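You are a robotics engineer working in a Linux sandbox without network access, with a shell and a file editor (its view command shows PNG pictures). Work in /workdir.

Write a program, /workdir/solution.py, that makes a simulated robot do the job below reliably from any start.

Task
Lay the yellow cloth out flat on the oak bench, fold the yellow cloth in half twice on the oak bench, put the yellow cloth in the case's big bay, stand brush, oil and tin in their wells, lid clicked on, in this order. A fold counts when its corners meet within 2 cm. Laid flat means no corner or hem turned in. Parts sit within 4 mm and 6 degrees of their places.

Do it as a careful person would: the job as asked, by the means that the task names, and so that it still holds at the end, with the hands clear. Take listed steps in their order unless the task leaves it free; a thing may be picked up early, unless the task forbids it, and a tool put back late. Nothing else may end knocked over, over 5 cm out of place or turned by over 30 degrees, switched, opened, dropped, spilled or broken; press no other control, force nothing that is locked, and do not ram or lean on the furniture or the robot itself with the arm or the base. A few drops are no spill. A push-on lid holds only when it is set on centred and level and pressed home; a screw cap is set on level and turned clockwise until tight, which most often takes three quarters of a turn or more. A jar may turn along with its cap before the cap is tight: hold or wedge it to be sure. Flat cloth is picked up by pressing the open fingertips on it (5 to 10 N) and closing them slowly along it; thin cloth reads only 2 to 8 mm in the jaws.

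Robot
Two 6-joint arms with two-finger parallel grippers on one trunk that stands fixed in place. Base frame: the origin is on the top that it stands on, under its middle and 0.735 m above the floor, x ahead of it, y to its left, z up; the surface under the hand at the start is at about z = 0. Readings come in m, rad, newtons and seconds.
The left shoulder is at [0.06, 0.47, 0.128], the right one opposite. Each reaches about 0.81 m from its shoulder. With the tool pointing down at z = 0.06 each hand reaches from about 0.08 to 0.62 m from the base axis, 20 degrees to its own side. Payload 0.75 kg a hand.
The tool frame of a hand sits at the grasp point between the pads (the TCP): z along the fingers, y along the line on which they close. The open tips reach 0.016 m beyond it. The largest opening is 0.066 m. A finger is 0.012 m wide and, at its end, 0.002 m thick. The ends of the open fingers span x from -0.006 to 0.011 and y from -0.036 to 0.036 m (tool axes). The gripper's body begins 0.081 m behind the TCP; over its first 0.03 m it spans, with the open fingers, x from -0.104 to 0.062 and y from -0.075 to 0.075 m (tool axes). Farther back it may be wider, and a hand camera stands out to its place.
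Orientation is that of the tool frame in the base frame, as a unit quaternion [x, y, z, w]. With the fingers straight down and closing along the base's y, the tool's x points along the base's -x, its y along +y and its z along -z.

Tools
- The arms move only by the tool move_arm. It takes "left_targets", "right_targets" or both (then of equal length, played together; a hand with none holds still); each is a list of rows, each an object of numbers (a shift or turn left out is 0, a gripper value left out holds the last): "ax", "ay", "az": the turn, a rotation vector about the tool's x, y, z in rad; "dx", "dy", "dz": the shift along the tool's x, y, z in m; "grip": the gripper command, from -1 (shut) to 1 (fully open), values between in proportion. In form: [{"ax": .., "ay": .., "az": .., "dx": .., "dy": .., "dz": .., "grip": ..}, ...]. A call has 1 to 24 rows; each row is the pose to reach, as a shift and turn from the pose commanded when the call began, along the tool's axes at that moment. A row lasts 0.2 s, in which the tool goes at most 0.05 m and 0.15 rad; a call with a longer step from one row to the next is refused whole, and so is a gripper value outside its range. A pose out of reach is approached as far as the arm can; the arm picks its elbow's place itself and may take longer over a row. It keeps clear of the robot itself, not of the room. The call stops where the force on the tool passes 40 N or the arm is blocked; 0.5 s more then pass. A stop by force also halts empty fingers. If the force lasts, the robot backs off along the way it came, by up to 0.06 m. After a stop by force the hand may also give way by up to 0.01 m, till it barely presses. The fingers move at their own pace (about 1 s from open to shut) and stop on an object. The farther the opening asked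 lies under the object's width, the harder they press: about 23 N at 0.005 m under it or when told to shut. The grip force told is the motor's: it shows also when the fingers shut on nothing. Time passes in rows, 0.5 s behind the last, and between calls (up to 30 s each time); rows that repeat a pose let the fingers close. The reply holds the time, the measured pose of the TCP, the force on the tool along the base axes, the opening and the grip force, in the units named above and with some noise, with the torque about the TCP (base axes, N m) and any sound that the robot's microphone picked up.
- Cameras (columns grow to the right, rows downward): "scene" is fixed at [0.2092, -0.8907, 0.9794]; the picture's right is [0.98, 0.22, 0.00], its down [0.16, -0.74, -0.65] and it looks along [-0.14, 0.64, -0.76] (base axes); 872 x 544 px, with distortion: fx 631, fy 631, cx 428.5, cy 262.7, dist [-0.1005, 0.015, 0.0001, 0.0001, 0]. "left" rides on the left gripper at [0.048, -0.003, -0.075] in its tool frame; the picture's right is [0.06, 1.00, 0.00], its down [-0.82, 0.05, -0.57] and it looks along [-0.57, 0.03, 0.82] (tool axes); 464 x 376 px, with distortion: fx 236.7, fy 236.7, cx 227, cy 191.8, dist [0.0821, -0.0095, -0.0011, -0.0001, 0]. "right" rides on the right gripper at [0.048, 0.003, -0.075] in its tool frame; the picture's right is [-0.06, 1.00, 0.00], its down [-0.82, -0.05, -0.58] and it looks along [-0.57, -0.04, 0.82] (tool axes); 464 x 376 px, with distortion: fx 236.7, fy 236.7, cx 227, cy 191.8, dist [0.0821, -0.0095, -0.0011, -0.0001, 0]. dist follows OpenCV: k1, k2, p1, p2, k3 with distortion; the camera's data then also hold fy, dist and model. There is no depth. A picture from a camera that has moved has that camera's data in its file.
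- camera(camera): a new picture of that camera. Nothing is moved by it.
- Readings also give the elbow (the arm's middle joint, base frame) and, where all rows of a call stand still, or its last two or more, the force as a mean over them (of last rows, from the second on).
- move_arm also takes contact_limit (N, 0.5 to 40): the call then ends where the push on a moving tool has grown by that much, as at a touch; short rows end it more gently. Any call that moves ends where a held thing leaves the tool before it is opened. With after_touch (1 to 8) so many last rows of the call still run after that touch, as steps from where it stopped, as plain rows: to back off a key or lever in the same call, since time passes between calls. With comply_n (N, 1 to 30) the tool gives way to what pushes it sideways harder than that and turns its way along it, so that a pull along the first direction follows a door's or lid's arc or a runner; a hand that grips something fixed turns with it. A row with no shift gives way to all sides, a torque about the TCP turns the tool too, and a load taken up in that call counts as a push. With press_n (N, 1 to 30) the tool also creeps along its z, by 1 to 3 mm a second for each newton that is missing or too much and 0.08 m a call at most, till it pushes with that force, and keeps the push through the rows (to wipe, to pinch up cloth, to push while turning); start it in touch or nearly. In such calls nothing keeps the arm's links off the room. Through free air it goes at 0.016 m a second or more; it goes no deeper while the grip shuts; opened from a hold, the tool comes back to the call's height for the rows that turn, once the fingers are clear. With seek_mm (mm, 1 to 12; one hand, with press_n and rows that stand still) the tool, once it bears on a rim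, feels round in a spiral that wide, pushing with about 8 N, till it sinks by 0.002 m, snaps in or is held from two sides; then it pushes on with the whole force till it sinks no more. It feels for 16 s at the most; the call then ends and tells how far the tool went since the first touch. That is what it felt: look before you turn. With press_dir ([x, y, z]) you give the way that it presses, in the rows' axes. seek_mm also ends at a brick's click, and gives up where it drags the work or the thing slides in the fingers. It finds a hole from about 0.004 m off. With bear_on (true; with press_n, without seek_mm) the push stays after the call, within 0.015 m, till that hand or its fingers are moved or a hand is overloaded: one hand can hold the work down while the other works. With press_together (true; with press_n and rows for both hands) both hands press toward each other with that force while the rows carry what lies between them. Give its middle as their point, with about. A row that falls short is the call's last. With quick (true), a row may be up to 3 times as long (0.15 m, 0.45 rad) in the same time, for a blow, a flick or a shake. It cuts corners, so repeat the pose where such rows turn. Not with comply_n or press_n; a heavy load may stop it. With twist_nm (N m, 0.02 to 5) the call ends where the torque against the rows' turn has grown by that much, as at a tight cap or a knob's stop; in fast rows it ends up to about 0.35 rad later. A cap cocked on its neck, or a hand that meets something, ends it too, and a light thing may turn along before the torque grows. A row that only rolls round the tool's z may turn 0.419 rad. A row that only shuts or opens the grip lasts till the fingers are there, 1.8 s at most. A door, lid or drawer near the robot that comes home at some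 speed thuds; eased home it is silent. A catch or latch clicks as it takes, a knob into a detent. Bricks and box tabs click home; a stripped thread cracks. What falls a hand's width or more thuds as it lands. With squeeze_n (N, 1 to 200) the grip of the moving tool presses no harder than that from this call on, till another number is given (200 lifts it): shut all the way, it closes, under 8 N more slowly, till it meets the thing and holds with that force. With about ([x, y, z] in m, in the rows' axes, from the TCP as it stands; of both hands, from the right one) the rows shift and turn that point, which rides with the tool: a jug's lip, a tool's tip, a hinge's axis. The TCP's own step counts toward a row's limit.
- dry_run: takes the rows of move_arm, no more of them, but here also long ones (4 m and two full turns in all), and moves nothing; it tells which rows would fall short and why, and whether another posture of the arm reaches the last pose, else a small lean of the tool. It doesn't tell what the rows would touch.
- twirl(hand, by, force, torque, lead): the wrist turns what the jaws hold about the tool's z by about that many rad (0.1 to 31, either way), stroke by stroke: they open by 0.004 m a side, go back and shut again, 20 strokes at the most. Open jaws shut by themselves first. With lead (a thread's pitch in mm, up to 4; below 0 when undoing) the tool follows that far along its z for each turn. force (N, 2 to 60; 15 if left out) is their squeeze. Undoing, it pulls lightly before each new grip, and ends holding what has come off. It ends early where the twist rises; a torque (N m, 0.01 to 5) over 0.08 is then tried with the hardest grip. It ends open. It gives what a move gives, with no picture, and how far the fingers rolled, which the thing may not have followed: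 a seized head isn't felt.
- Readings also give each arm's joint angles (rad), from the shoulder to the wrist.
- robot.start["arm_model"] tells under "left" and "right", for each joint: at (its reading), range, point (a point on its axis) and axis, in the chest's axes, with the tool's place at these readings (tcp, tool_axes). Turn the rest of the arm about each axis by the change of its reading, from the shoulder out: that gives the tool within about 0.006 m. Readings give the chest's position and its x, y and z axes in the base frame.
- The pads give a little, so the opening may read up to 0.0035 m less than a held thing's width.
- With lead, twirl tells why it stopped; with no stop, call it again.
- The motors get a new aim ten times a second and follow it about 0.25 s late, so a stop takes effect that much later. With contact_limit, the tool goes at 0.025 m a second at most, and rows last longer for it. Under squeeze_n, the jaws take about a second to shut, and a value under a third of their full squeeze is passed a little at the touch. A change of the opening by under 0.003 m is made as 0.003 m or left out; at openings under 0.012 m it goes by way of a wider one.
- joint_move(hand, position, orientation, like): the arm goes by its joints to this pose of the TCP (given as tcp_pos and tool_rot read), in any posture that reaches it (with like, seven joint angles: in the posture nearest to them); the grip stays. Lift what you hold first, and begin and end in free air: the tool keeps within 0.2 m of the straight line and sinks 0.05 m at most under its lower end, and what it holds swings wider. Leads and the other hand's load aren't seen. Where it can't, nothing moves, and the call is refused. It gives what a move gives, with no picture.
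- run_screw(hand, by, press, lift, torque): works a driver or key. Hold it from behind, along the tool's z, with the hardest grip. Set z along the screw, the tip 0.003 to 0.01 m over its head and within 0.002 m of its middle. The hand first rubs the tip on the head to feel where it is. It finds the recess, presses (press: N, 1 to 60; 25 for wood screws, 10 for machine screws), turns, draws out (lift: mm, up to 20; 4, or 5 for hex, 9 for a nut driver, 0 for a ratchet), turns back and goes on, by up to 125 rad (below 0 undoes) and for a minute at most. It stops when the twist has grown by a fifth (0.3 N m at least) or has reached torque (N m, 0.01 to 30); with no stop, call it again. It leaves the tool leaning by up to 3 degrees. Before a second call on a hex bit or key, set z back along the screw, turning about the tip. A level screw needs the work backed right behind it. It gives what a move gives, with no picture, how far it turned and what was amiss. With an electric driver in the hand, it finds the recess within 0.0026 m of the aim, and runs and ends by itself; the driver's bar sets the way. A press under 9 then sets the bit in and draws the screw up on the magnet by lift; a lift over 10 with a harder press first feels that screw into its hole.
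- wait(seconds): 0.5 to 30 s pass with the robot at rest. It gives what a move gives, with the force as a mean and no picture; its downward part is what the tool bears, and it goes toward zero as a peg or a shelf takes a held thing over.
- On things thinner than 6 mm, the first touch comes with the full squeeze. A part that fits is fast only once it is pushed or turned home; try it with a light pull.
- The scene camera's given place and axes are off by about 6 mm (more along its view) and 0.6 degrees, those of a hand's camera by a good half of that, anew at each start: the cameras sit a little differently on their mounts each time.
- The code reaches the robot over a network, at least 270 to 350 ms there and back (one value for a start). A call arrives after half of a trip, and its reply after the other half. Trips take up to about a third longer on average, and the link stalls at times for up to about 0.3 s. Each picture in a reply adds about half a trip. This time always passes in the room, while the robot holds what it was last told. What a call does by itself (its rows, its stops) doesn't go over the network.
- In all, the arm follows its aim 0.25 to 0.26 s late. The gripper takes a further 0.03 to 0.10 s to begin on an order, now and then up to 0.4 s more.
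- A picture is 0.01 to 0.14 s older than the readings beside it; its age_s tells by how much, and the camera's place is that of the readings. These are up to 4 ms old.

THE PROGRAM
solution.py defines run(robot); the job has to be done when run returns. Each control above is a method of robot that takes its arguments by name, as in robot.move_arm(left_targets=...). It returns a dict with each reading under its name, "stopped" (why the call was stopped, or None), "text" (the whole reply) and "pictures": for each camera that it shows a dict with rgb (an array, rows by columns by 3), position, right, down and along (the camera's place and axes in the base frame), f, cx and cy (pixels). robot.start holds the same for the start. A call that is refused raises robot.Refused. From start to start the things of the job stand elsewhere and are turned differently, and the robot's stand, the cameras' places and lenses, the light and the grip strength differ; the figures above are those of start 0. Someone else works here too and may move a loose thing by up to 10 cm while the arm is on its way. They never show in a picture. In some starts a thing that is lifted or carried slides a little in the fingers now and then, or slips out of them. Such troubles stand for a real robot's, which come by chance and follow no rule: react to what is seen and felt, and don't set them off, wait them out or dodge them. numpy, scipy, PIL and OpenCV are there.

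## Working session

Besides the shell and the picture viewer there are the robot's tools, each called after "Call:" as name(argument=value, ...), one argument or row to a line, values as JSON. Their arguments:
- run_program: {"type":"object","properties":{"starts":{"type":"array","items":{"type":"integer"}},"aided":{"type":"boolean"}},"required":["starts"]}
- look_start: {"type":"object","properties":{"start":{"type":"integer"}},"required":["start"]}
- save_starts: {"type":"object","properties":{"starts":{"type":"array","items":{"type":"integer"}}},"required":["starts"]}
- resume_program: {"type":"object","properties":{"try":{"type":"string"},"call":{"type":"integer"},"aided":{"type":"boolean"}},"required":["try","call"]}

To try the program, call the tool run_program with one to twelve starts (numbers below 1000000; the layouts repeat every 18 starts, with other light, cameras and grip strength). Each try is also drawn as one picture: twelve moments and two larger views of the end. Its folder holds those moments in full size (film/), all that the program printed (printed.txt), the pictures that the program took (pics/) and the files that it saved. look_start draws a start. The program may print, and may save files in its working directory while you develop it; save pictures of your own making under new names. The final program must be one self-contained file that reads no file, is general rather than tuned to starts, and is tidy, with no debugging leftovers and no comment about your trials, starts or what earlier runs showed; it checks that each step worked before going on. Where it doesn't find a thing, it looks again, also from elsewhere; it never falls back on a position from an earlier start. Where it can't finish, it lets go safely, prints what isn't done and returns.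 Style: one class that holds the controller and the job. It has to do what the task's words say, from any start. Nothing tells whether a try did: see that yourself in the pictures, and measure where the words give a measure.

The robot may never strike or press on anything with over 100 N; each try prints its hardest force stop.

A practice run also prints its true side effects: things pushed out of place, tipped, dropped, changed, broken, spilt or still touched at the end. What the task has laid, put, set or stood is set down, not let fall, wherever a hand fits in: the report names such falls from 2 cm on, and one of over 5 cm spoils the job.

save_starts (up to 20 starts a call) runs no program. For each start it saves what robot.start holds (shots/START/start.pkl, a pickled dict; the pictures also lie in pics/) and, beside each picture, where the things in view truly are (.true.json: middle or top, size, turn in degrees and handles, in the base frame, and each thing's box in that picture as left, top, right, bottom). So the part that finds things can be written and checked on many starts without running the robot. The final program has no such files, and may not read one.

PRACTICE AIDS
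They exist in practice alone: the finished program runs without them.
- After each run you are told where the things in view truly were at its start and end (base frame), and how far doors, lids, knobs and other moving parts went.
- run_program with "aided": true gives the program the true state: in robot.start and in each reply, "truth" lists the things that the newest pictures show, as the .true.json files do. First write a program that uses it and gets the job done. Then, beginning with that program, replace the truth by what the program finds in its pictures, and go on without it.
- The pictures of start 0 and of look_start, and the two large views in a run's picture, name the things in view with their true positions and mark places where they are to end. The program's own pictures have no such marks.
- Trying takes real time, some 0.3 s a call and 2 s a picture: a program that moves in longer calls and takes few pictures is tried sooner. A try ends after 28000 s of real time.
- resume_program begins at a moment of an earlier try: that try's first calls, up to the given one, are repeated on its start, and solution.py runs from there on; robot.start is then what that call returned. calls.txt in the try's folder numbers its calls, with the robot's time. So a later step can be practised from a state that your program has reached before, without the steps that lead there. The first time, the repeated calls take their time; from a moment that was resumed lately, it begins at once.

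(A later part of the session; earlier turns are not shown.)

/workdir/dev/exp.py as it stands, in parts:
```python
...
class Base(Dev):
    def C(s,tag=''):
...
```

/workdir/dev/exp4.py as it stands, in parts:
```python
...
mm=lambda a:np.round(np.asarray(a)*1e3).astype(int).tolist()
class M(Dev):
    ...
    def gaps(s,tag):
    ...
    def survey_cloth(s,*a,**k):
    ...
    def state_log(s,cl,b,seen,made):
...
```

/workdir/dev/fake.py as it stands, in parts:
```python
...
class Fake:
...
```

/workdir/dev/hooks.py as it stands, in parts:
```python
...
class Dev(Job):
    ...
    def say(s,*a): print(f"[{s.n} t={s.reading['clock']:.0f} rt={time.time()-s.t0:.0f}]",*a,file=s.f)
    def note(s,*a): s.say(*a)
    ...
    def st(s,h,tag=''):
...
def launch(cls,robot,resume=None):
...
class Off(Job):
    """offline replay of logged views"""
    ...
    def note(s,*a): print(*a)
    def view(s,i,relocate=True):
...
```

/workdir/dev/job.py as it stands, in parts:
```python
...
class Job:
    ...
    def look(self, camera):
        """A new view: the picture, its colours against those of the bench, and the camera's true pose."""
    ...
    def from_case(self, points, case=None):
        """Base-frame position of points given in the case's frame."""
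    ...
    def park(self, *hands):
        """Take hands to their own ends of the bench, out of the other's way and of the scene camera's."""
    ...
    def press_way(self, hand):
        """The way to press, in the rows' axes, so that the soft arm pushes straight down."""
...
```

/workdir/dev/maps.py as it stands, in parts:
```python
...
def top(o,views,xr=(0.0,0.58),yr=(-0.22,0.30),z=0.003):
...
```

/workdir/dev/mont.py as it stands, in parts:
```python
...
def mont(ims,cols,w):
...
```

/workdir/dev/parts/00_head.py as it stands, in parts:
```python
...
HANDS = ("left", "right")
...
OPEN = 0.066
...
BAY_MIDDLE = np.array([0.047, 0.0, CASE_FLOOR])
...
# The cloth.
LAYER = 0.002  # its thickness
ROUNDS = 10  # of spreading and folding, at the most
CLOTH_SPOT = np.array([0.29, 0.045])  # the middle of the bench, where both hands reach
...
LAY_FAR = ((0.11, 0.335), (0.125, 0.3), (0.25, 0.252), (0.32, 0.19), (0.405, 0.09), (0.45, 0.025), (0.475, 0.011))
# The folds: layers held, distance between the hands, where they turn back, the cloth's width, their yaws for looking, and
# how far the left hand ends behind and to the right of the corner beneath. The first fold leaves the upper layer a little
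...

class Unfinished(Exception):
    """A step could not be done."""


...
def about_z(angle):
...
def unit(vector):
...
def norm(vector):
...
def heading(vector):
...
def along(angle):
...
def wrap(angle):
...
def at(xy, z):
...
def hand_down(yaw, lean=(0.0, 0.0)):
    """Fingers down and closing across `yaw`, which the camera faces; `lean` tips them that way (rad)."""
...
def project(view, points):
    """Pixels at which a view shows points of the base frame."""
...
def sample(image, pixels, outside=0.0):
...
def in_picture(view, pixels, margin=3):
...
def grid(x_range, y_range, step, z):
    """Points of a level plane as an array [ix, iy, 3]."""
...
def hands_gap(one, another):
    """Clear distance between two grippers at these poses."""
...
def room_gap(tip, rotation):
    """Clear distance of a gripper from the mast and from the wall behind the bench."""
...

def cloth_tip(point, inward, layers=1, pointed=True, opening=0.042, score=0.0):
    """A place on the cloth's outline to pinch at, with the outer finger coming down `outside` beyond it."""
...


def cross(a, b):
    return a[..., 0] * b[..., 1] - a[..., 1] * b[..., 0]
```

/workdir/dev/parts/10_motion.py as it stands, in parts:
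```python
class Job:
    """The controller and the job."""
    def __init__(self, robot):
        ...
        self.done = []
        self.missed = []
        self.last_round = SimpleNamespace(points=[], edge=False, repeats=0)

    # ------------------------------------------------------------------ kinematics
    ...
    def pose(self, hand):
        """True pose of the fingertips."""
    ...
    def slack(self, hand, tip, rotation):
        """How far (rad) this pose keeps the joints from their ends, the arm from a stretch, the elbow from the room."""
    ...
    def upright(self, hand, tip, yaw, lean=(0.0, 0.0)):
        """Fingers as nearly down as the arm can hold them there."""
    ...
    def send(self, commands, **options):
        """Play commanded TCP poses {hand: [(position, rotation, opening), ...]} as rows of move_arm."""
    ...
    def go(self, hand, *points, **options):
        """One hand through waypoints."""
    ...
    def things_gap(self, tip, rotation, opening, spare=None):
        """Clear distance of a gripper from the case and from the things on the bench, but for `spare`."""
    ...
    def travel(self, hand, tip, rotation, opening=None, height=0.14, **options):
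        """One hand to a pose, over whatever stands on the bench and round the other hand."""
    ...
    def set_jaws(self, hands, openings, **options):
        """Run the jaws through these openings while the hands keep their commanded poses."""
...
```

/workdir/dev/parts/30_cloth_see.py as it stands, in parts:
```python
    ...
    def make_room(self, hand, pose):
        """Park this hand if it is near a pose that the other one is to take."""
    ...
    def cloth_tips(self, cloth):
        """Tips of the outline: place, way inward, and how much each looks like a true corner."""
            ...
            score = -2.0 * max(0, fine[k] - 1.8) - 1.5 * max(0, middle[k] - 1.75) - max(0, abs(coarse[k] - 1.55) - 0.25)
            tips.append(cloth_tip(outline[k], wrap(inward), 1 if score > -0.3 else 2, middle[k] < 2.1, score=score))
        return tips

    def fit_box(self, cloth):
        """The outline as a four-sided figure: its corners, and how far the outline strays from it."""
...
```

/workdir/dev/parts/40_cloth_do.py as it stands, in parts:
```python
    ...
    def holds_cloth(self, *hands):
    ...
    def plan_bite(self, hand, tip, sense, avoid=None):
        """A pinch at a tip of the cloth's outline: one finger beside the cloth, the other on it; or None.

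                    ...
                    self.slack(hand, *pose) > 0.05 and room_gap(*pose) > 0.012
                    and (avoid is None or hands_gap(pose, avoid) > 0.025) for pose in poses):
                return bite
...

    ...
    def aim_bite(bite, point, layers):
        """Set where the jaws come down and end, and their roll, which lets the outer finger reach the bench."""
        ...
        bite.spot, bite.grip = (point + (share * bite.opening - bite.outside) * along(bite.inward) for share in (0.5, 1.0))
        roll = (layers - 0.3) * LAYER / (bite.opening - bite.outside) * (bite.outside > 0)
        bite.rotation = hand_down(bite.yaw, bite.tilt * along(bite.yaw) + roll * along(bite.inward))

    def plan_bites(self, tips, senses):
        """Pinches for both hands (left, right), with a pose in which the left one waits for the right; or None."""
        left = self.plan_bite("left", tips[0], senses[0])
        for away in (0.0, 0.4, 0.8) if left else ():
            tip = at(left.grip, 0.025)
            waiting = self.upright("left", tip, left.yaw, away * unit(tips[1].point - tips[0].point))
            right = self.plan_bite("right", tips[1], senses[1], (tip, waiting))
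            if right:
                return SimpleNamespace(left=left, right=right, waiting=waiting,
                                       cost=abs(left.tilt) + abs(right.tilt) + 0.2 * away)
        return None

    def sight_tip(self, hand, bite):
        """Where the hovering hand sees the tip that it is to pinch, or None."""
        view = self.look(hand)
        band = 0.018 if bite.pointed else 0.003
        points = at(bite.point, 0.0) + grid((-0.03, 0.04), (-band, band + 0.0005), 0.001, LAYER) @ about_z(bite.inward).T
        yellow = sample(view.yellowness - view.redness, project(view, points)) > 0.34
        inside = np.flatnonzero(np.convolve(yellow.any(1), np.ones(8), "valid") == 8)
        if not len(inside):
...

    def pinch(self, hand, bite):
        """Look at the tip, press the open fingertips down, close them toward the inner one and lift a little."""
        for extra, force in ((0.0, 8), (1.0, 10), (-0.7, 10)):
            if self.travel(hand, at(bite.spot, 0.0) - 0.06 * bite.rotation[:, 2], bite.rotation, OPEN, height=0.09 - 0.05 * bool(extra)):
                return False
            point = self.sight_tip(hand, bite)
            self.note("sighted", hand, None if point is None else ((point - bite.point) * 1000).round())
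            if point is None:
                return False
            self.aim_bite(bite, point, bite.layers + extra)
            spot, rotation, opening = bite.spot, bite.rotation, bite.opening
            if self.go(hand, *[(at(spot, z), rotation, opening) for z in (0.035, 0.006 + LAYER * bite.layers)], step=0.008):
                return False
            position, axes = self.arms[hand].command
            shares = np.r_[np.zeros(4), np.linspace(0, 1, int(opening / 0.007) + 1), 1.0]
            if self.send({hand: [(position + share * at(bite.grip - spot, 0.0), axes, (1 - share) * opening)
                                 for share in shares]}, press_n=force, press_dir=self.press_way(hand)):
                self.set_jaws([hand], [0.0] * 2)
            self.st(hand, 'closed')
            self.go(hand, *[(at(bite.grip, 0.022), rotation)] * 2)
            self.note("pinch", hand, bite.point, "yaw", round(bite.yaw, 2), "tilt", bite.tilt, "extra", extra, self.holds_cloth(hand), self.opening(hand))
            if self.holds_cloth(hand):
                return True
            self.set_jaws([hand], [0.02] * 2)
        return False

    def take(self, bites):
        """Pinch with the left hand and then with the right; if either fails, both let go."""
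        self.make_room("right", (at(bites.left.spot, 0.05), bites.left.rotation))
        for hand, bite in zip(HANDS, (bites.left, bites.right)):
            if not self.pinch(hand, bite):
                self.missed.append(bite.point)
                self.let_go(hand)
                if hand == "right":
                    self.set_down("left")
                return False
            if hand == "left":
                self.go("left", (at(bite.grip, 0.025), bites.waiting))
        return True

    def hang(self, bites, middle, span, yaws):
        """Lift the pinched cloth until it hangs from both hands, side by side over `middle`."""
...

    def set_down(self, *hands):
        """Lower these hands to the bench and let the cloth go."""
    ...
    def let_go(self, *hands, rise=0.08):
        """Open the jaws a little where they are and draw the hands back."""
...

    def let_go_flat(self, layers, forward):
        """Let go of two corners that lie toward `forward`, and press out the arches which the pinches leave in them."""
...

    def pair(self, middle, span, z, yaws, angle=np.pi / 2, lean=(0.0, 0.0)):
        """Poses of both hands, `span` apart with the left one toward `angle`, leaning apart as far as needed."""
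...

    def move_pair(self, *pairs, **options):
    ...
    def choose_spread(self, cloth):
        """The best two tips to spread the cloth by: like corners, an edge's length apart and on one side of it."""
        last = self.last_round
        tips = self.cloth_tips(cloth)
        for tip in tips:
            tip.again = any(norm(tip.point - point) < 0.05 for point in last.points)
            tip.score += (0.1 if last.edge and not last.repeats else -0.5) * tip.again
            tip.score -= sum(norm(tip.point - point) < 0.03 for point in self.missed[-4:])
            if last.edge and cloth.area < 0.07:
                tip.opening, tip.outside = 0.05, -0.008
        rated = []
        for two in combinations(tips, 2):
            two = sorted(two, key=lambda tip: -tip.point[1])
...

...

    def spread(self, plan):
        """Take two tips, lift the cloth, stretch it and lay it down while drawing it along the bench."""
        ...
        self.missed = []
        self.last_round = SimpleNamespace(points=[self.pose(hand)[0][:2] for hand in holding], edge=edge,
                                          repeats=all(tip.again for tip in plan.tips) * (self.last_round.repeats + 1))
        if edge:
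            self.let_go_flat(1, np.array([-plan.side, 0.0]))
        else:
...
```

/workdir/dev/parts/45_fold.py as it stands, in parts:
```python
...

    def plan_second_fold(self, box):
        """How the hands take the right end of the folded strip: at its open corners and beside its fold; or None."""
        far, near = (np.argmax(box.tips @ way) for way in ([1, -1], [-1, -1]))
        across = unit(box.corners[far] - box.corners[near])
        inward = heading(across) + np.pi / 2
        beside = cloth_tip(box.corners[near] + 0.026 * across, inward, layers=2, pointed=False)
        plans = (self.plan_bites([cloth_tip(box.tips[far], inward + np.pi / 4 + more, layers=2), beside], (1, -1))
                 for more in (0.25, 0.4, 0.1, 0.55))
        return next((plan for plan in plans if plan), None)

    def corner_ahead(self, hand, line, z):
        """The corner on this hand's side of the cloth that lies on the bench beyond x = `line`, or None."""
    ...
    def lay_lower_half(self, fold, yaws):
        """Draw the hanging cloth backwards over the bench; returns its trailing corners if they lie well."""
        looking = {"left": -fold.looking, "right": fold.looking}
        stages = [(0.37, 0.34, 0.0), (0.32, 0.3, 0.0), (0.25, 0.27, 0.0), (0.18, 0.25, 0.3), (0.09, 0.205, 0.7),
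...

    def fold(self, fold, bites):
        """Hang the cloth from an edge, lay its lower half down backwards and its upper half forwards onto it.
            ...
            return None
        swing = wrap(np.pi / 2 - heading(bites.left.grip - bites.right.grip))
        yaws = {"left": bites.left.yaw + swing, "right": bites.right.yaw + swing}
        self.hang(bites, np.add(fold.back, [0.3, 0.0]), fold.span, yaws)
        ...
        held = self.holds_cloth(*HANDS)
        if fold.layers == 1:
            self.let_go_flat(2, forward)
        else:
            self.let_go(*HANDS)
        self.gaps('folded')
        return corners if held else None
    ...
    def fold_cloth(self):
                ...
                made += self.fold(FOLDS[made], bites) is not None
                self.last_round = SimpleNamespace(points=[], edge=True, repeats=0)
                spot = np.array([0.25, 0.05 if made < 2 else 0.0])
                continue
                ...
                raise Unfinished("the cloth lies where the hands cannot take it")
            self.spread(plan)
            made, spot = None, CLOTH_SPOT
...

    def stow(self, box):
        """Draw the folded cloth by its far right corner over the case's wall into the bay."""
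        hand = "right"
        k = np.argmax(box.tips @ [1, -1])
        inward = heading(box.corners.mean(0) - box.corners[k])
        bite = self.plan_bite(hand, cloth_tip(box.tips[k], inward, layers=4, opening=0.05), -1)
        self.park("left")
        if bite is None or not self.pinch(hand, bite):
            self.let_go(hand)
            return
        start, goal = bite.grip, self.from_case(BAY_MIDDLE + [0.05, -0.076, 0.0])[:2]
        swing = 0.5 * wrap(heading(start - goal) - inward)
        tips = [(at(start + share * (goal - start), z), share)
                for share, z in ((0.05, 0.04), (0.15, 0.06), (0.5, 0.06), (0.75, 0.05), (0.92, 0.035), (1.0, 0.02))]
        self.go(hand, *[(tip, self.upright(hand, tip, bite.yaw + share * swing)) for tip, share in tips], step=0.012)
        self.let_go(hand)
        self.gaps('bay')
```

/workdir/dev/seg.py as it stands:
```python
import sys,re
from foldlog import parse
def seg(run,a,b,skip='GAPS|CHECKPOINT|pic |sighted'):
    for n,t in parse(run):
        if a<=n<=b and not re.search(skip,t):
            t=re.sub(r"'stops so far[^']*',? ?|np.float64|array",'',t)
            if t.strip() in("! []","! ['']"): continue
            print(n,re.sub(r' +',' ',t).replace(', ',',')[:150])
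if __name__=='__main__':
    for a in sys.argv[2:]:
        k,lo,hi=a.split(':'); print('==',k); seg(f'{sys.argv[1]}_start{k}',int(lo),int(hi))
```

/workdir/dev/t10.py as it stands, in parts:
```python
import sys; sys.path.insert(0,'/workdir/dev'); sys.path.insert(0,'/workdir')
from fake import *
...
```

View /workdir/tmp/a.png

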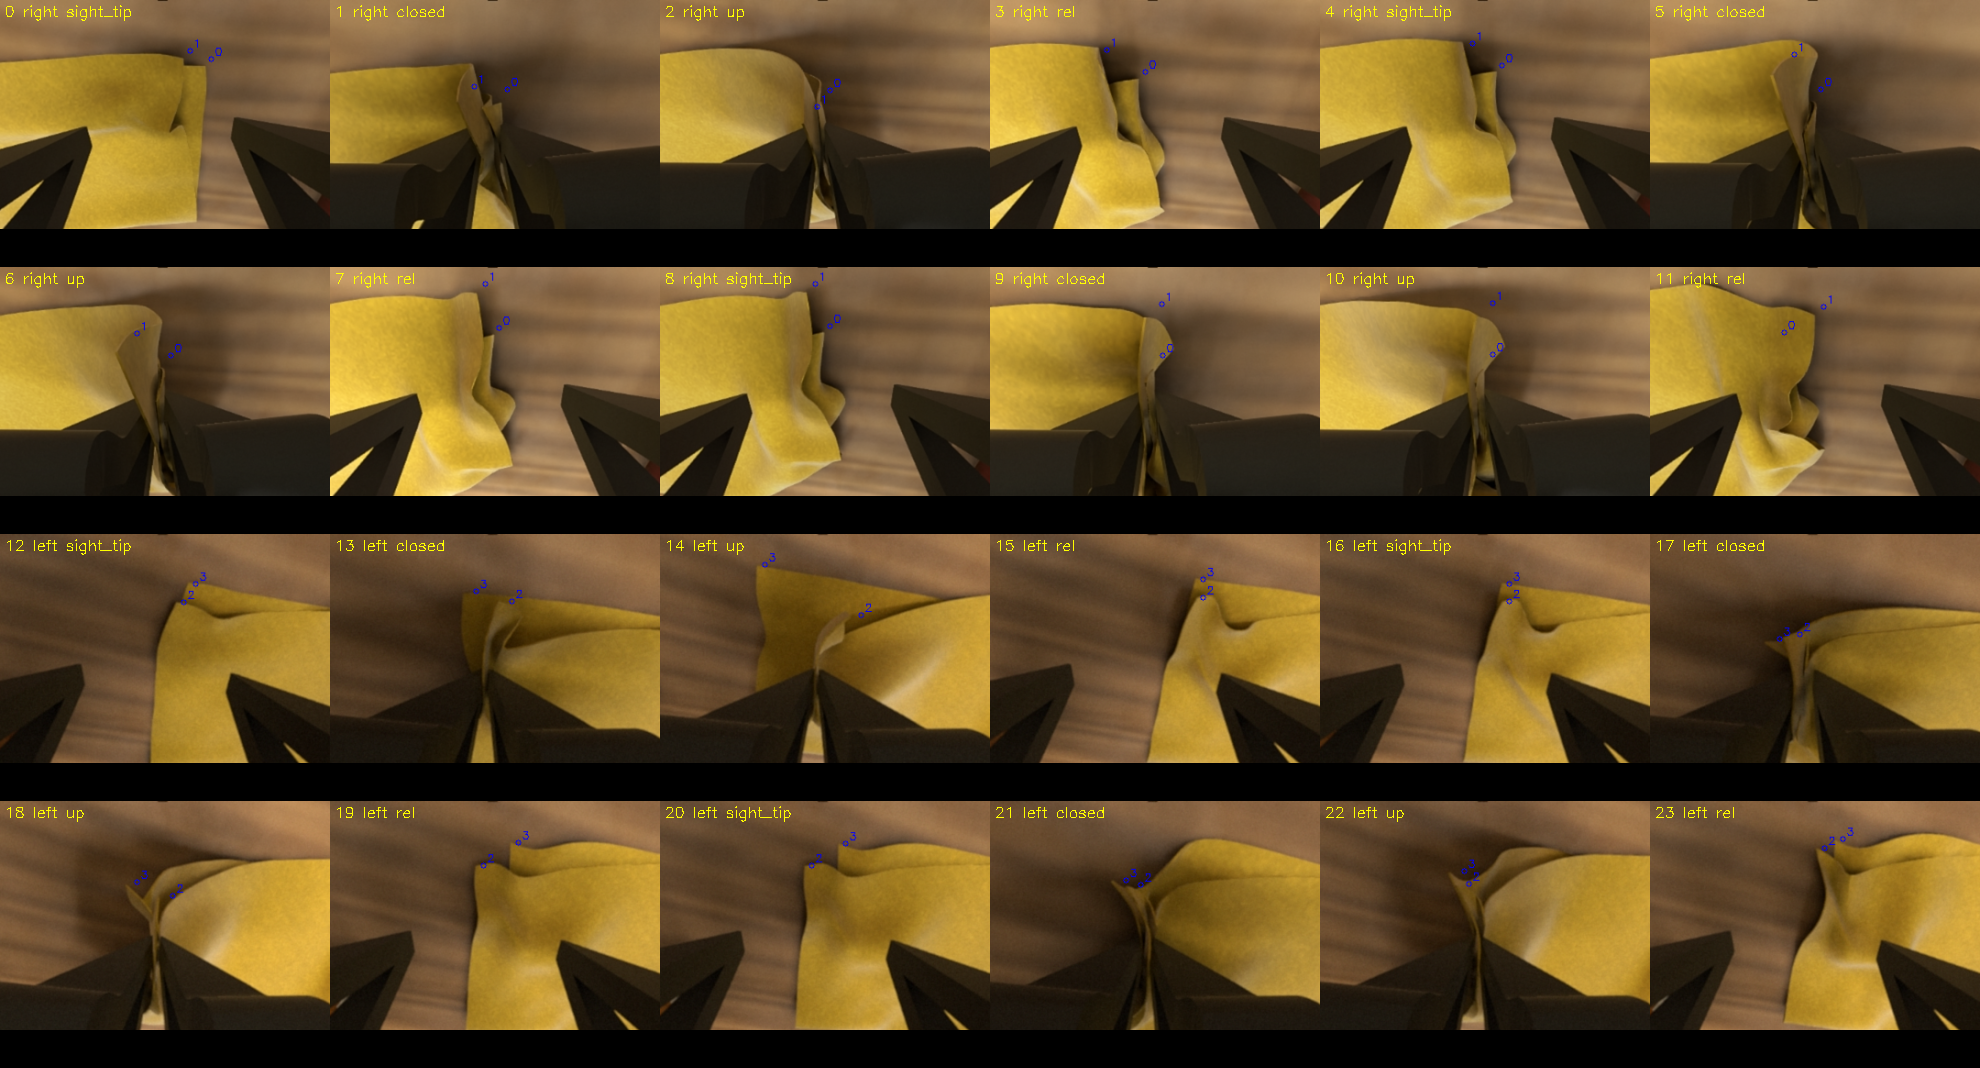

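```bash
cd /workdir/dev; for k in 2 3 4 7 13 14 15 20 21 22; do grep -B4 -E "pinch.*extra 0.0 False" ../runs/040_start$k/log.txt | grep -E "closed|pinch.*False" | sed -E 's/^\[([0-9]+) t=[0-9]+ rt=[0-9]+\]/\1/; s/ +/ /g; s/F \[.*\]//' | paste - - | sed "s/^/$k: /" | cut -c1-170; done
cd ..; cat > solution.py <<'E'
import sys; sys.path.insert(0,'/workdir/dev')
from exp4 import *
class Exp(N):
    def touch(s,h,xy,yaw,tag):
        R=hand_down(yaw); s.travel(h,at(xy,0.03),R,0.0,height=0.04); s.go(h,(at(xy,0.012),R),step=0.008); zs=[]
        for f in (2,5,10):
            s.set_jaws([h],[0.0]*12,press_n=f,press_dir=s.press_way(h),bear_on=True); zs.append((round(s.pose(h)[0][2]*1e3,2),s.reading[h+'_force'][2]))
        s.say(tag,h,mm(s.pose(h)[0]),zs); s.go(h,(at(xy,0.03),R))
    def work(s):
        s.C(); s.park('left')
        for xy,tag in (((.28,-.11),'bench'),((.28,-.03),'two'),((.28,-.11),'bench'),((.25,-.03),'two'),((.344,-.06),'one'),((.365,-.075),'bench')): s.touch('right',np.array(xy),1.2,tag)
def run(robot): launch(Exp,robot,'/workdir/runs/040_start13/ck_120.pkl')
E
python3 dev/t10.py 13
```

```text
2: 56 closed right [0.2436 0.0603 0.007 ] off [16. 3. -3.]  open 0.0 15.4	57 pinch right [0.2166 0.0564] yaw 1.66 tilt 0.0 extra 0.0 False 0.0
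2: 194 closed left [0.3934 0.2083 0.0073] off [16.5 -6.9 -2.7]  open 0.0055 3.3	195 pinch left [0.3669 0.2197] yaw 1.15 tilt 0.45 extra 0.0 False 0.0005
2: 240 closed right [0.241 0.0425 0.0067] off [15.5 4.1 -3.3]  open 0.0 15.6	241 pinch right [0.2147 0.0361] yaw 1.78 tilt 0.0 extra 0.0 False 0.0
2: 276 closed left [0.3421 0.2446 0.006 ] off [ -7.6 -13.4 -4. ]  open 0.0 8.4	277 pinch left [0.3561 0.2668] yaw -0.63 tilt 0.15 extra 0.0 False 0.0
3: 96 closed left [0.2886 0.0758 0.0072] off [17.1 0.8 -2.8]  open 0.0 19.3	97 pinch left [0.2604 0.0752] yaw -1.59 tilt 0.0 extra 0.0 False 0.0
3: 211 closed left [0.2341 0.1775 0.009 ] off [-11.3 -11.4 -1. ]  open 0.0 23.0	212 pinch left [0.2536 0.1962] yaw -0.83 tilt -0.3 extra 0.0 False 0.0
4: 49 closed left [0.3289 0.0893 0.0062] off [-15. -0.1 -3.8]  open 0.0 6.2	50 pinch left [0.3549 0.0902] yaw -1.5 tilt 0.0 extra 0.0 False 0.0
4: 87 closed left [0.4771 0.1921 0.0054] off [ -9.2 -11. -4.6]  open 0.0 19.6	88 pinch left [0.4929 0.2119] yaw -0.64 tilt 0.0 extra 0.0 False 0.0
4: 158 closed left [0.4224 0.1565 0.0056] off [-11.1 -10.6 -4.4]  open 0.0 6.4	159 pinch left [0.4422 0.1739] yaw -0.91 tilt 0.0 extra 0.0 False 0.0
4: 304 closed left [0.4788 0.1864 0.005 ] off [-12.7 -8. -5. ]  open 0.0 18.9	305 pinch left [0.5002 0.2009] yaw -0.92 tilt 0.0 extra 0.0 False 0.0
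13: 209 closed right [ 0.3921 -0.0578 0.0055] off [-13. 7.7 -4.5]  open 0.0013 3.1	210 pinch right [ 0.4143 -0.0715] yaw 1.0 tilt 0.0 extra 0.0 False 0.0001
13: 257 closed right [ 0.1461 -0.0715 0.0055] off [12.2 13.8 -4.5]  open 0.0 22.7	258 pinch right [ 0.1271 -0.0939] yaw -0.67 tilt 0.0 extra 0.0 False 0.0
14: 209 closed left [0.2035 0.1602 0.0026] off [15.2 -8.2 -7.4]  open 0.0 16.7	210 pinch left [0.1794 0.1748] yaw 0.94 tilt 0.0 extra 0.0 False 0.0
14: 289 closed left [0.342 0.2241 0.0022] off [-10. -12.9 -7.8]  open 0.0 11.2	290 pinch left [0.3584 0.2459] yaw -0.63 tilt 0.0 extra 0.0 False 0.0
15: 56 closed right [0.3101 0.0195 0.0025] off [-11.7 5.4 -7.5]  open 0.0 12.8	57 pinch right [0.3319 0.0097] yaw 1.16 tilt 0.0 extra 0.0 False 0.0
20: 55 closed right [0.2454 0.0616 0.0064] off [14.5 1.3 -3.6]  open 0.0 16.9	56 pinch right [0.2199 0.0596] yaw 1.64 tilt 0.0 extra 0.0 False 0.0
21: 119 closed left [0.3863 0.1599 0.0025] off [-11. -11.4 -7.5]  open 0.0016 2.8	120 pinch left [0.4056 0.1786] yaw -0.85 tilt 0.0 extra 0.0 False 0.0004
22: 88 closed left [0.3357 0.0687 0.0034] off [-18.4 -0. -6.6]  open 0.0 17.6	89 pinch left [0.3651 0.0696] yaw -1.49 tilt 0.0 extra 0.0 False 0.0
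right [178, 13, 24] [(np.float64(23.73), -1.1), (np.float64(23.73), -1.1), (np.float64(23.73), -1.1)]
[163 t=139 rt=0]    ! ['']
[163 t=139 rt=0] END
```

Call:
resume_program(
  try="040_start13",
  call=120,
  aided=true,
)

```text
start 13: the program ran to its end; ended at 350 s after 37 calls; force stops 0; side effects: none; picture: runs/043_start13/film.png
truly, at the start (base frame, m): yellow cloth middle [0.238, 0.033, 0.016], its own corners [[0.206, 0.069, 0.001], [0.161, -0.026, 0.001], [0.299, -0.038, 0.001], [0.265, 0.174, 0.002]], 30% lying open; oak bench top [0.225, 0.035, 0.0], turned -90.0 degrees; small wax tin middle [-0.005, 0.255, 0.013], turned 74.0 degrees; small oil bottle middle [0.24, 0.317, 0.04], turned -78.0 degrees; round polish brush middle [0.412, 0.261, 0.032], turned -137.0 degrees; small wax tin lid middle [0.277, 0.457, 0.006], turned 69.0 degrees; small carton of corners middle [0.59, -0.481, 0.025], turned -86.0 degrees; small carton of zip pulls middle [0.59, -0.403, 0.029], turned -90.0 degrees; small carton of sliders middle [0.59, -0.325, 0.033], turned -93.0 degrees; care case middle [0.24, -0.29, 0.016], turned -90.0 degrees; small carton of toggles middle [0.59, 0.331, 0.025], turned -85.0 degrees; small carton of clasps middle [0.59, 0.409, 0.029], turned -93.0 degrees
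truly, at the end (base frame, m): yellow cloth middle [0.269, 0.088, 0.002], its own corners [[0.349, -0.068, 0.001], [0.355, -0.052, 0.005], [0.319, 0.25, 0.008], [0.33, 0.246, 0.001]], 50% lying open; oak bench top [0.225, 0.035, 0.0], turned -90.0 degrees; case's big bay top [0.287, -0.29, 0.005], turned -90.0 degrees; small wax tin middle [-0.005, 0.255, 0.013], turned 74.0 degrees; small oil bottle middle [0.24, 0.317, 0.04], turned -78.0 degrees; round polish brush middle [0.412, 0.261, 0.032], turned -137.0 degrees; small wax tin lid middle [0.277, 0.457, 0.006], turned 69.0 degrees; care case middle [0.24, -0.29, 0.016], turned -90.0 degrees; small carton of strap ends middle [0.59, 0.487, 0.033], turned -91.0 degrees; small carton of clasps middle [0.59, 0.409, 0.029], turned -93.0 degrees; small carton of key rings middle [0.59, 0.565, 0.025], turned -86.0 degrees; small carton of toggles middle [0.59, 0.331, 0.025], turned -85.0 degrees; small carton of sliders middle [0.59, -0.325, 0.033], turned -93.0 degrees; small carton of zip pulls middle [0.59, -0.403, 0.029], turned -90.0 degrees
```

```bash
cd /workdir/dev; python3 seg.py 043 13:0:400
```

```text
== 13
120 CLOTH [[350,-64,1],[354,-50,6],[319,250,8],[330,246,1]] 0.5 0.017
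126 bench right [277,-113,3] [((3.47),6.7),((3.37),13.3),((3.46),17.1)]
132 two right [280,-29,6] [((5.86),2.1),((5.68),14.5),((5.66),11.8)]
138 bench right [280,-113,4] [((3.75),14.9),((3.75),12.5),((3.75),15.5)]
144 two right [250,-28,6] [((5.96),1.0),((5.66),14.6),((5.69),12.9)]
150 one right [345,-61,5] [((5.73),1.5),((5.31),12.6),((5.32),13.5)]
156 bench right [362,-79,4] [((4.06),1.5),((3.96),13.5),((3.94),14.3)]
157 END
```

```bash
cd /workdir
python3 - <<'E'
import sys; sys.path.insert(0,'dev')
from maps import *
ims=[]
for k,js in ((7,[5,6,7,8,9]),(21,[2,3,4,5]),(14,[6,7,8]),(4,[2,3,4,8,9]),(3,[6,7,8])):
    o=Off(f'040_start{k}')
    for j in js:
        m=o.maps[j]; V=[o.view(i) for i in m['views']]; im,f=top(o,V,(0.06,0.56),(-0.18,0.29),0.003)
        for c in m['truth']: cv2.circle(im,f(c),5,(255,0,0),2)
        for t in m['tips'] or []: cv2.arrowedLine(im,f(t.point),f(t.point+0.03*along(t.inward)),(0,0,255) if t.outside>0 else (0,255,0),2)
        ims.append((im,f'{k}:{j}'))
cv2.imwrite('tmp/a.png',mont(ims,5,330))
E
```

```text
(no output)
```

View /workdir/tmp/a.png

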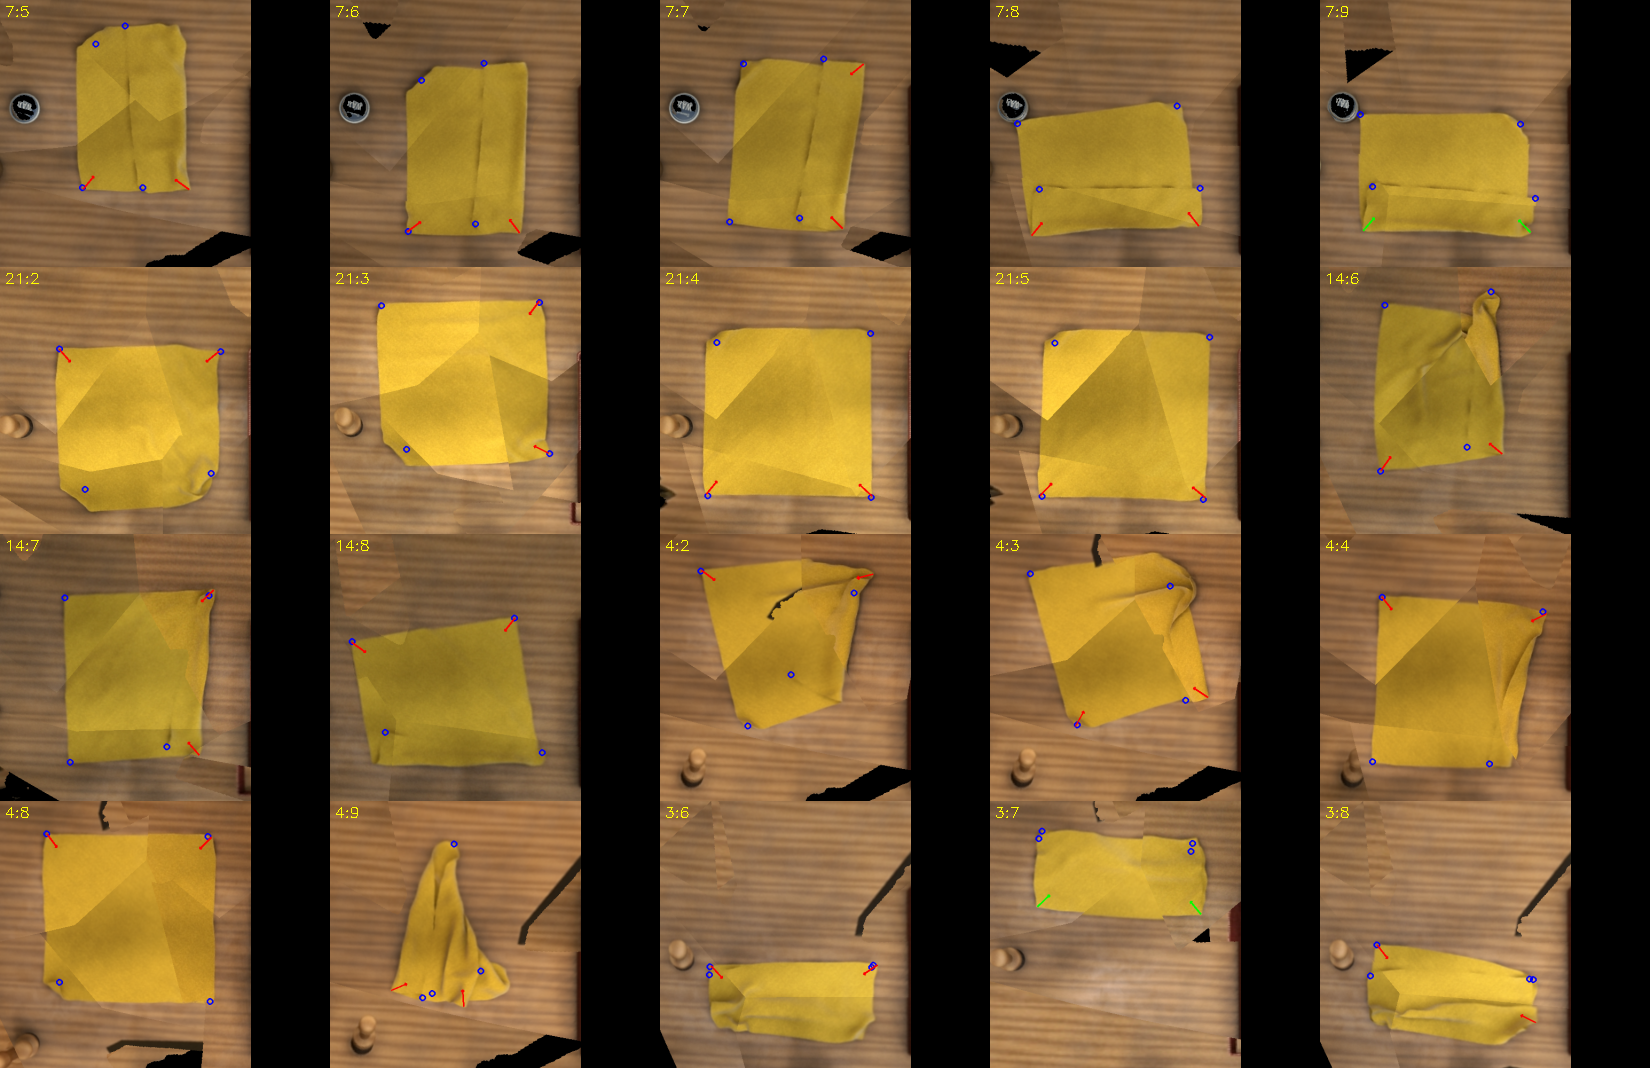

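```bash
cd /workdir && cp -r dev/parts dev/parts_040 && python3 - <<'E'
def sub(p,pairs):
    s=open(p).read()
    for a,b in pairs:
        assert s.count(a)==1,(p,a,s.count(a))
        s=s.replace(a,b)
    open(p,'w').write(s)
def between(p,start,end,new):
    s=open(p).read(); i=s.index(start); j=s.index(end,i) if end else len(s)
    open(p,'w').write(s[:i]+new+s[j:])
H='dev/parts/00_head.py'
between(H,'# The folds: layers','\n\nclass Unfinished','''# The folds: layers held, distance between the hands, where they turn back, the cloth's width, and how far the left hand ends
# behind and to the right of the corner beneath. The first fold leaves the upper layer a little to the left, because as the
# outer layer of the second fold it comes to lie short.
FOLDS = (SimpleNamespace(layers=1, span=0.278, back=(0.125, 0.1), width=0.305, inset=(0.025, 0.006)),
         SimpleNamespace(layers=2, span=0.102, back=(0.15, -0.035), width=0.15, inset=(0.04, 0.024)))
''')
between(H,'def cloth_tip(','\n\ndef cross','''def cloth_tip(point, inward, layers=1, pointed=True, score=0.0):
    """A place on the cloth's outline to pinch at, with the outer finger coming down `outside` beyond it."""
    return SimpleNamespace(point=point, inward=inward, layers=layers, pointed=pointed, score=score,
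                           opening=0.042 if layers == 1 else 0.054, outside=0.01 if layers == 1 else 0.008)
''')
sub(H,[("LAYER = 0.002  # its thickness\n","LAYER, PRESSED_LAYER = 0.002, 0.001  # its thickness\n")])
sub('dev/parts/10_motion.py',[("self.last_round = SimpleNamespace(points=[], edge=False, repeats=0)","self.last_round = SimpleNamespace(points=[], edge=False, area=0.0)\n        self.floor = dict.fromkeys(HANDS, 0.0)")])
sub('dev/parts/30_cloth_see.py',[("wrap(inward), 1 if score > -0.3 else 2, middle[k] < 2.1, score=score)","wrap(inward), pointed=middle[k] < 2.1, score=score)")])
D='dev/parts/40_cloth_do.py'
sub(D,[("roll = (layers - 0.3) * LAYER / (bite.opening - bite.outside) * (bite.outside > 0)","roll = (layers - 0.65) * PRESSED_LAYER / (bite.opening - bite.outside - 0.006) * (bite.outside > 0)"),
("hands_gap(pose, avoid) > 0.025","hands_gap(pose, avoid) > 0.015")])
between(D,'    def plan_bites(','    def sight_tip','''    def plan_bites(self, tips, senses):
        """Pinches for both hands (left, right), with a pose in which the left one waits for the right; or None."""
        left, free = self.plan_bite("left", tips[0], senses[0]), self.plan_bite("right", tips[1], senses[1])
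        if not left or not free:
            return None
        tip, toward = at(left.grip, 0.016), heading(tips[1].point - tips[0].point)
        best = None
        for lean, aside in [(0.0, 0.0), *product((0.35, 0.55, 0.75), (0.0, 0.6, -0.6, 1.1, -1.1))]:
            waiting = self.upright("left", tip, left.yaw, lean * along(toward + aside))
            clear = self.slack("left", tip, waiting) > 0.05 and min(room_gap(tip, waiting), self.things_gap(tip, waiting, 0.0)) > 0.01
            right = clear and self.plan_bite("right", tips[1], senses[1], (tip, waiting))
            cost = right and abs(left.tilt) + abs(right.tilt) + 0.2 * lean
            if right and (best is None or cost < best.cost):
                best = SimpleNamespace(left=left, right=right, waiting=waiting, cost=cost)
                if abs(right.tilt) <= abs(free.tilt):
                    break
        return best

''')
between(D,'    def pinch(','    def hang(','''    def pinch(self, hand, bite):
        """Look at the tip, press the open fingertips down, close them toward the inner one and lift a little."""
        for again, extra in enumerate((0.0, -1.0, 1.5)):
            if self.travel(hand, at(bite.spot, 0.0) - 0.06 * bite.rotation[:, 2], bite.rotation, OPEN,
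                           height=0.04 if again else 0.09):
                return False
            point = self.sight_tip(hand, bite)
            self.note("sighted", hand, None if point is None else ((point - bite.point) * 1000).round())
            if point is None:
                return False
            bite.opening += 0.004 * bool(again)
            self.aim_bite(bite, point, bite.layers + extra)
            spot, rotation, opening = bite.spot, bite.rotation, bite.opening
            if self.go(hand, *[(at(spot, z), rotation, opening) for z in (0.035, 0.007 + PRESSED_LAYER * bite.layers)], step=0.008):
                return False
            position, axes = self.arms[hand].command
            shares = np.r_[np.zeros(4), np.linspace(0, 1, int(opening / 0.006) + 1), np.ones(4)]
            if self.send({hand: [(position + share * at(bite.grip - spot, 0.0), axes, (1 - share) * opening)
                                 for share in shares]}, press_n=8, press_dir=self.press_way(hand)):
                self.set_jaws([hand], [0.0] * 3)
            self.st(hand, 'closed')
            self.floor[hand] = self.pose(hand)[0][2] - PRESSED_LAYER * bite.layers - 0.005 * abs(bite.tilt)
            self.go(hand, *[(at(bite.grip, 0.02), rotation)] * 2)
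            self.note("pinch", hand, bite.point, "yaw", round(bite.yaw, 2), "tilt", bite.tilt, "extra", extra, self.holds_cloth(hand), self.opening(hand))
            if self.holds_cloth(hand):
                return True
            self.set_jaws([hand], [0.02] * 2)
        return False

    def take(self, bites):
        """Pinch with the left hand and then with the right; if either fails, both let go."""
        self.make_room("right", (at(bites.left.spot, 0.05), bites.left.rotation))
        for hand, bite in zip(HANDS, (bites.left, bites.right)):
            if not self.pinch(hand, bite):
                self.missed.append(bite.point)
                self.let_go(hand)
                if hand == "right":
                    self.set_down("left")
                return False
            if hand == "left":
                self.go("left", (at(bite.grip, 0.016), bites.waiting))
        return True

    def left_behind(self, hand, bite):
        """Whether the raised hand sees a layer that still lies where it pinched."""
        view = self.look(hand)
        pixels = project(view, at(bite.point, 0.0) + grid((0.002, 0.02), (-0.012, 0.012), 0.002, LAYER) @ about_z(bite.inward).T)
        seen = in_picture(view, pixels) & (sample(view.robot, pixels) < 0.5)
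        yellow = sample(view.yellowness - view.redness, pixels) > 0.34
        self.note("left behind", hand, seen.mean().round(2), (yellow & seen).sum() / max(1, seen.sum()))
        return (yellow & seen).sum() > 0.3 * max(seen.sum(), 20)

''')
between(D,'    def let_go_flat(','    def pair(','''    def let_go_flat(self, layers, forward, spots):
        """Let go of an edge that lies toward `forward`, and press out the arches which the pinches leave in it.

        `spots` are where the shut fingertips press, forward and outward of where they held it.
        """
        grips = {hand: self.pose(hand) for hand in HANDS}
        across = unit(grips["left"][0] - grips["right"][0])[:2]

        def visit(stops, **options):
            self.move({hand: [(at(tip[:2] + ahead * forward + side * out * across, self.floor[hand] + z), rotation, opening)
                              for ahead, out, z, opening in stops]
                       for (hand, (tip, rotation)), side in zip(grips.items(), (1, -1))}, **options)

        stack = LAYER * layers
        visit([(0.0, 0.0, stack + 0.005, 0.016)] * 2 + [(0.012, 0.0, stack + 0.012, 0.016), (0.024, 0.0, stack + 0.03, 0.016),
                                                      (0.02, 0.0, 0.055, 0.016)], step=0.008)
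        self.C("released")
        visit([(*spots[0], 0.055, 0.0)] * 2)
        for spot in spots:
            visit([(*spot, z, 0.0) for z in (stack + 0.018, stack + 0.006, stack / 2 - 0.004, stack / 2 - 0.004, stack + 0.018)],
                  step=0.008, free=False)
            self.C("ironed")
        visit([(*spots[-1], 0.09, 0.02)])

''')
between(D,'        last = self.last_round\n','        rated = []','''        last = self.last_round
        gained = cloth.area > last.area + 0.012
        tips = self.cloth_tips(cloth)
        for tip in tips:
            if any(norm(tip.point - point) < 0.05 for point in last.points):
                tip.score += -1.5 if not gained else 0.1 if last.edge else -0.5
            tip.score += 0.2 * self.chance.random() - sum(norm(tip.point - point) < 0.03 for point in self.missed[-4:])
            if last.edge and cloth.area < 0.058:
                tip.opening, tip.outside = 0.05, -0.008
''')
sub(D,[("    def spread(self, plan):","    def spread(self, cloth, plan):"),
("""edge=edge,
                                          repeats=all(tip.again for tip in plan.tips) * (self.last_round.repeats + 1))""","edge=edge, area=cloth.area)"),
("self.let_go_flat(1, np.array([-plan.side, 0.0]))","self.let_go_flat(1, np.array([-plan.side, 0.0]), CORNER_SPOTS)")])
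sub('dev/parts/10_motion.py',[("        self.missed = []\n","        self.missed = []\n        self.chance = np.random.default_rng(0)\n")])
sub(H,[("# The folds: layers held,","CORNER_SPOTS = ((0.004, 0.004), (0.016, 0.012))  # where a released corner is pressed flat, forward and outward of the pinch\nEDGE_SPOTS = ((0.008, 0.0), (0.022, 0.008), (0.034, 0.016))  # the same for an edge\n# The folds: layers held,")])
F='dev/parts/45_fold.py'
between(F,'    def plan_second_fold','    def corner_ahead','''    def plan_second_fold(self, box):
        """How the hands take the right end of the folded strip, beside its open corners and beside its fold; or None."""
        far, near = (box.corners[np.argmax(box.corners @ way)] for way in ([1, -1], [-1, -1]))
        across = unit(far - near)
        first = far - FOLDS[1].inset[1] * across
        return self.plan_bites([cloth_tip(point, heading(across) + np.pi / 2, layers=2, pointed=False)
                                for point in (first, first - FOLDS[1].span * across)], (1, -1))

''')
sub(F,[('looking = {"left": -fold.looking, "right": fold.looking}','looking = {"left": -1.35, "right": 1.35}'),
("""        swing = wrap(np.pi / 2 - heading(bites.left.grip - bites.right.grip))
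""","""        if fold.layers > 1 and not self.took_all(bites):
            return None
        swing = wrap(np.pi / 2 - heading(bites.left.grip - bites.right.grip))
"""),
("""        if fold.layers == 1:
            self.let_go_flat(2, forward)
        else:
            self.let_go(*HANDS)
""","""        self.let_go_flat(2 * fold.layers, forward, CORNER_SPOTS if fold.layers == 1 else EDGE_SPOTS)
"""),
("    def fold(self, fold, bites):",'''    def took_all(self, bites):
        """Raise the pinched edge to see that no layer stays on the bench; if one does, put the edge back."""
        left, right = bites.left, bites.right
        middle, inward, yaws = (left.grip + right.grip) / 2, along(left.inward), {"left": left.yaw, "right": right.yaw}
        span, angle = norm(left.grip - right.grip), heading(left.grip - right.grip)
        self.move_pair(self.pair(middle + 0.025 * inward, span, 0.06, yaws, angle), step=0.015)
        self.C("raised")
        if self.holds_cloth(*HANDS) and not self.left_behind("left", left) and not self.left_behind("right", right):
            return True
        self.move_pair(*[self.pair(middle, span, z, yaws, angle) for z in (0.03, 0.012)], step=0.015)
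        self.let_go_flat(left.layers, -inward, EDGE_SPOTS)
        return False

    def fold(self, fold, bites):'''),
("self.last_round = SimpleNamespace(points=[], edge=True, repeats=0)","self.last_round = SimpleNamespace(points=[np.add(FOLDS[0].back, [0.05, y]) for y in (-0.15, 0.15)], edge=True, area=1.0)"),
("self.spread(plan)","self.spread(cloth, plan)"),
("spot = np.array([0.25, 0.05 if made < 2 else 0.0])","spot = np.add(FOLDS[made == 2].back, [0.11, 0.0])")])
between(F,'    def stow(',None,'''    def stow(self, box):
        """Draw the folded cloth by the middle of its right edge over the case's wall into the bay."""
        hand = "right"
        far, near = (box.corners[np.argmax(box.corners @ way)] for way in ([1, -1], [-1, -1]))
        inward = heading(far - near) + np.pi / 2
        bite = self.plan_bite(hand, cloth_tip((far + near) / 2, inward, layers=4, pointed=False), -1)
        self.park("left")
        if bite is None or not self.pinch(hand, bite):
            self.let_go(hand)
            return
        self.go(hand, (at(bite.grip + 0.015 * along(inward), 0.055), bite.rotation), step=0.015)
        self.gaps('raised')
        self.left_behind(hand, bite)
        start, goal = bite.grip, self.from_case(BAY_MIDDLE + [0.0, -0.045, 0.0])[:2]
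        swing = wrap(self.case[2] + np.pi / 2 - inward)
        tips = [(at(start + [min(1, 2 * share), share] * (goal - start), z), min(1, 2 * share))
                for share, z in ((0.1, 0.06), (0.5, 0.06), (0.75, 0.055), (0.92, 0.04), (1.0, 0.02))]
        self.go(hand, *[(tip, self.upright(hand, tip, bite.yaw + share * swing)) for tip, share in tips], step=0.012)
        self.gaps('in')
        self.let_go(hand)
        self.gaps('bay')
''')
E
cat > solution.py <<'E'
import sys; sys.path.insert(0,'/workdir/dev')
from exp4 import *
class Exp(N):
    def work(s):
        s.floor=dict.fromkeys(HANDS,0.); s.chance=np.random.default_rng(0)
        cl,box=s.old('040_start13',120)
        b=s.plan_second_fold(box); s.say(b.left.tilt,b.right.tilt,b.cost,b.waiting[:,2])
        s.fold(FOLDS[1],b)
        cl=s.survey_cloth(np.array([.26,-.03]),.007); box=s.fit_box(cl); s.state_log(cl,box,2,2)
        s.stow(box)
        cl=s.survey_cloth(s.from_case(BAY_MIDDLE)[:2],0.01); s.state_log(cl,s.fit_box(cl),None,None)
def run(robot): launch(Exp,robot,'/workdir/runs/040_start13/ck_120.pkl')
E
cat > dev/t12.py <<'E'
import sys; sys.path.insert(0,'/workdir/dev'); sys.path.insert(0,'/workdir')
from fake import *
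import solution
os.chdir('/workdir/tmp')
E=solution.Exp
E.ck=lambda s,t='':0
E.sight_tip=lambda s,h,b:b.point
E.left_behind=lambda s,h,b:Job.left_behind(s,h,b) and False
E.corner_ahead=lambda s,h,l,z:np.array([l+.08,(.25 if h=='left' else -.055) if z<.003 else (.04 if h=='left' else -.11)])
least=[1]
old=Job.move
def move(s,ways,**k):
    P={h:[s.pose(h)] for h in HANDS}
    for pts in zip(*ways.values()):
        for h in HANDS: P[h]+=s.between(h,P[h][-1],(np.asarray(pts[list(ways).index(h)][0],float),pts[list(ways).index(h)][1]),5) if h in ways else [P[h][-1]]*5
    g=min(hands_gap(a,b) for a,b in zip(*P.values())); r=min(room_gap(*p) for h in ways for p in P[h]); k2=min(s.slack(h,*p) for h in ways for p in P[h])
    if g<.014 or r<.01 or k2<.02: s.say('TIGHT',sys._getframe(2).f_code.co_name,round(g,3),round(r,3),round(k2,2))
    return old(s,ways,**k)
Job.move=move
solution.run(Fake(int(sys.argv[1]) if len(sys.argv)>1 else 7))
E
python3 dev/build.py; python3 dev/t12.py 13;  grep -v "! \[''\]" tmp/log.txt | grep -v "pic \|CLOTH\|GAPS" | cut -c1-200 | tail -30
```

```text
[129 t=38 rt=1] sighted right [0. 0.]
[129 t=38 rt=1] TIGHT pinch 0.258 -0.075 0.74
[132 t=51 rt=1] closed right [0.0276 0.0111 0.0223] off [-199.4   62.4   13.3] F [-0.1, 0.5, -1.1] open 0.002 0.1
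[132 t=51 rt=1] TIGHT pinch 0.239 -0.071 0.72
[133 t=53 rt=1] pinch right [ 0.2291 -0.0701] yaw 0.11 tilt 0.15 extra 0.0 True 0.002
[133 t=53 rt=1] TIGHT took_all 0.032 -0.071 0.12
[136 t=61 rt=1] left behind left 0.0 0.0
[137 t=61 rt=1] left behind right 0.0 0.0
[137 t=61 rt=1] TIGHT hang 0.031 -0.075 0.11
[143 t=81 rt=1] TIGHT fold 0.035 0.007 0.24
[147 t=97 rt=1]  left [0.5163 0.2183 0.1079] off [226.3 202.3  91.9] F [-0.3, 0.4, 0.7] open 0.002 0.0
[147 t=97 rt=1]  right [ 0.1134 -0.0221  0.0252] off [-176.6   63.9    9.2] F [-0.1, 0.5, -1.1] open 0.002 0.1
[148 t=101 rt=1] TIGHT let_go_flat 0.32 -0.041 0.18
[149 t=105 rt=1] TIGHT let_go_flat 0.32 -0.041 0.05
[152 t=119 rt=1] TIGHT let_go_flat 0.335 -0.042 0.08
[155 t=133 rt=1] TIGHT let_go_flat 0.349 -0.038 0.08
[158 t=147 rt=1] TIGHT let_go_flat 0.349 -0.037 0.11
[160 t=151 rt=1] TIGHT travel 0.405 -0.035 0.14
[162 t=155 rt=1] TIGHT travel 0.44 -0.057 0.29
[174 t=181 rt=4] STATE seen 2 made 2 area 0.0266 open 0.3 ([147, 271, 123, 173], 44, [5, 33, 24, 7], [3.0, 2.8, 2.9, 2.1])
[176 t=189 rt=4] sighted right [0. 0.]
[176 t=189 rt=4] TIGHT pinch 0.584 -0.047 0.7
[179 t=201 rt=4] closed right [-0.0018 -0.026   0.0217] off [-185.5   50.2   10.7] F [-0.1, 0.5, -1.1] open 0.002 0.1
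[179 t=201 rt=4] TIGHT pinch 0.564 -0.065 0.66
[180 t=203 rt=4] pinch right [ 0.1838 -0.0952] yaw 0.0 tilt 0.0 extra 0.0 True 0.002
[180 t=203 rt=4] TIGHT stow 0.543 -0.065 0.68
[182 t=207 rt=4] left behind right 0.0 0.0
[182 t=207 rt=4] TIGHT stow 0.548 -0.066 0.66
[202 t=250 rt=7] STATE seen None made None area 0.0266 open 0.3 ([145, 272, 121, 175], 44, [4, 34, 23, 6], [3.0, 2.6, 2.8, 1.9])
[202 t=250 rt=7] END
```

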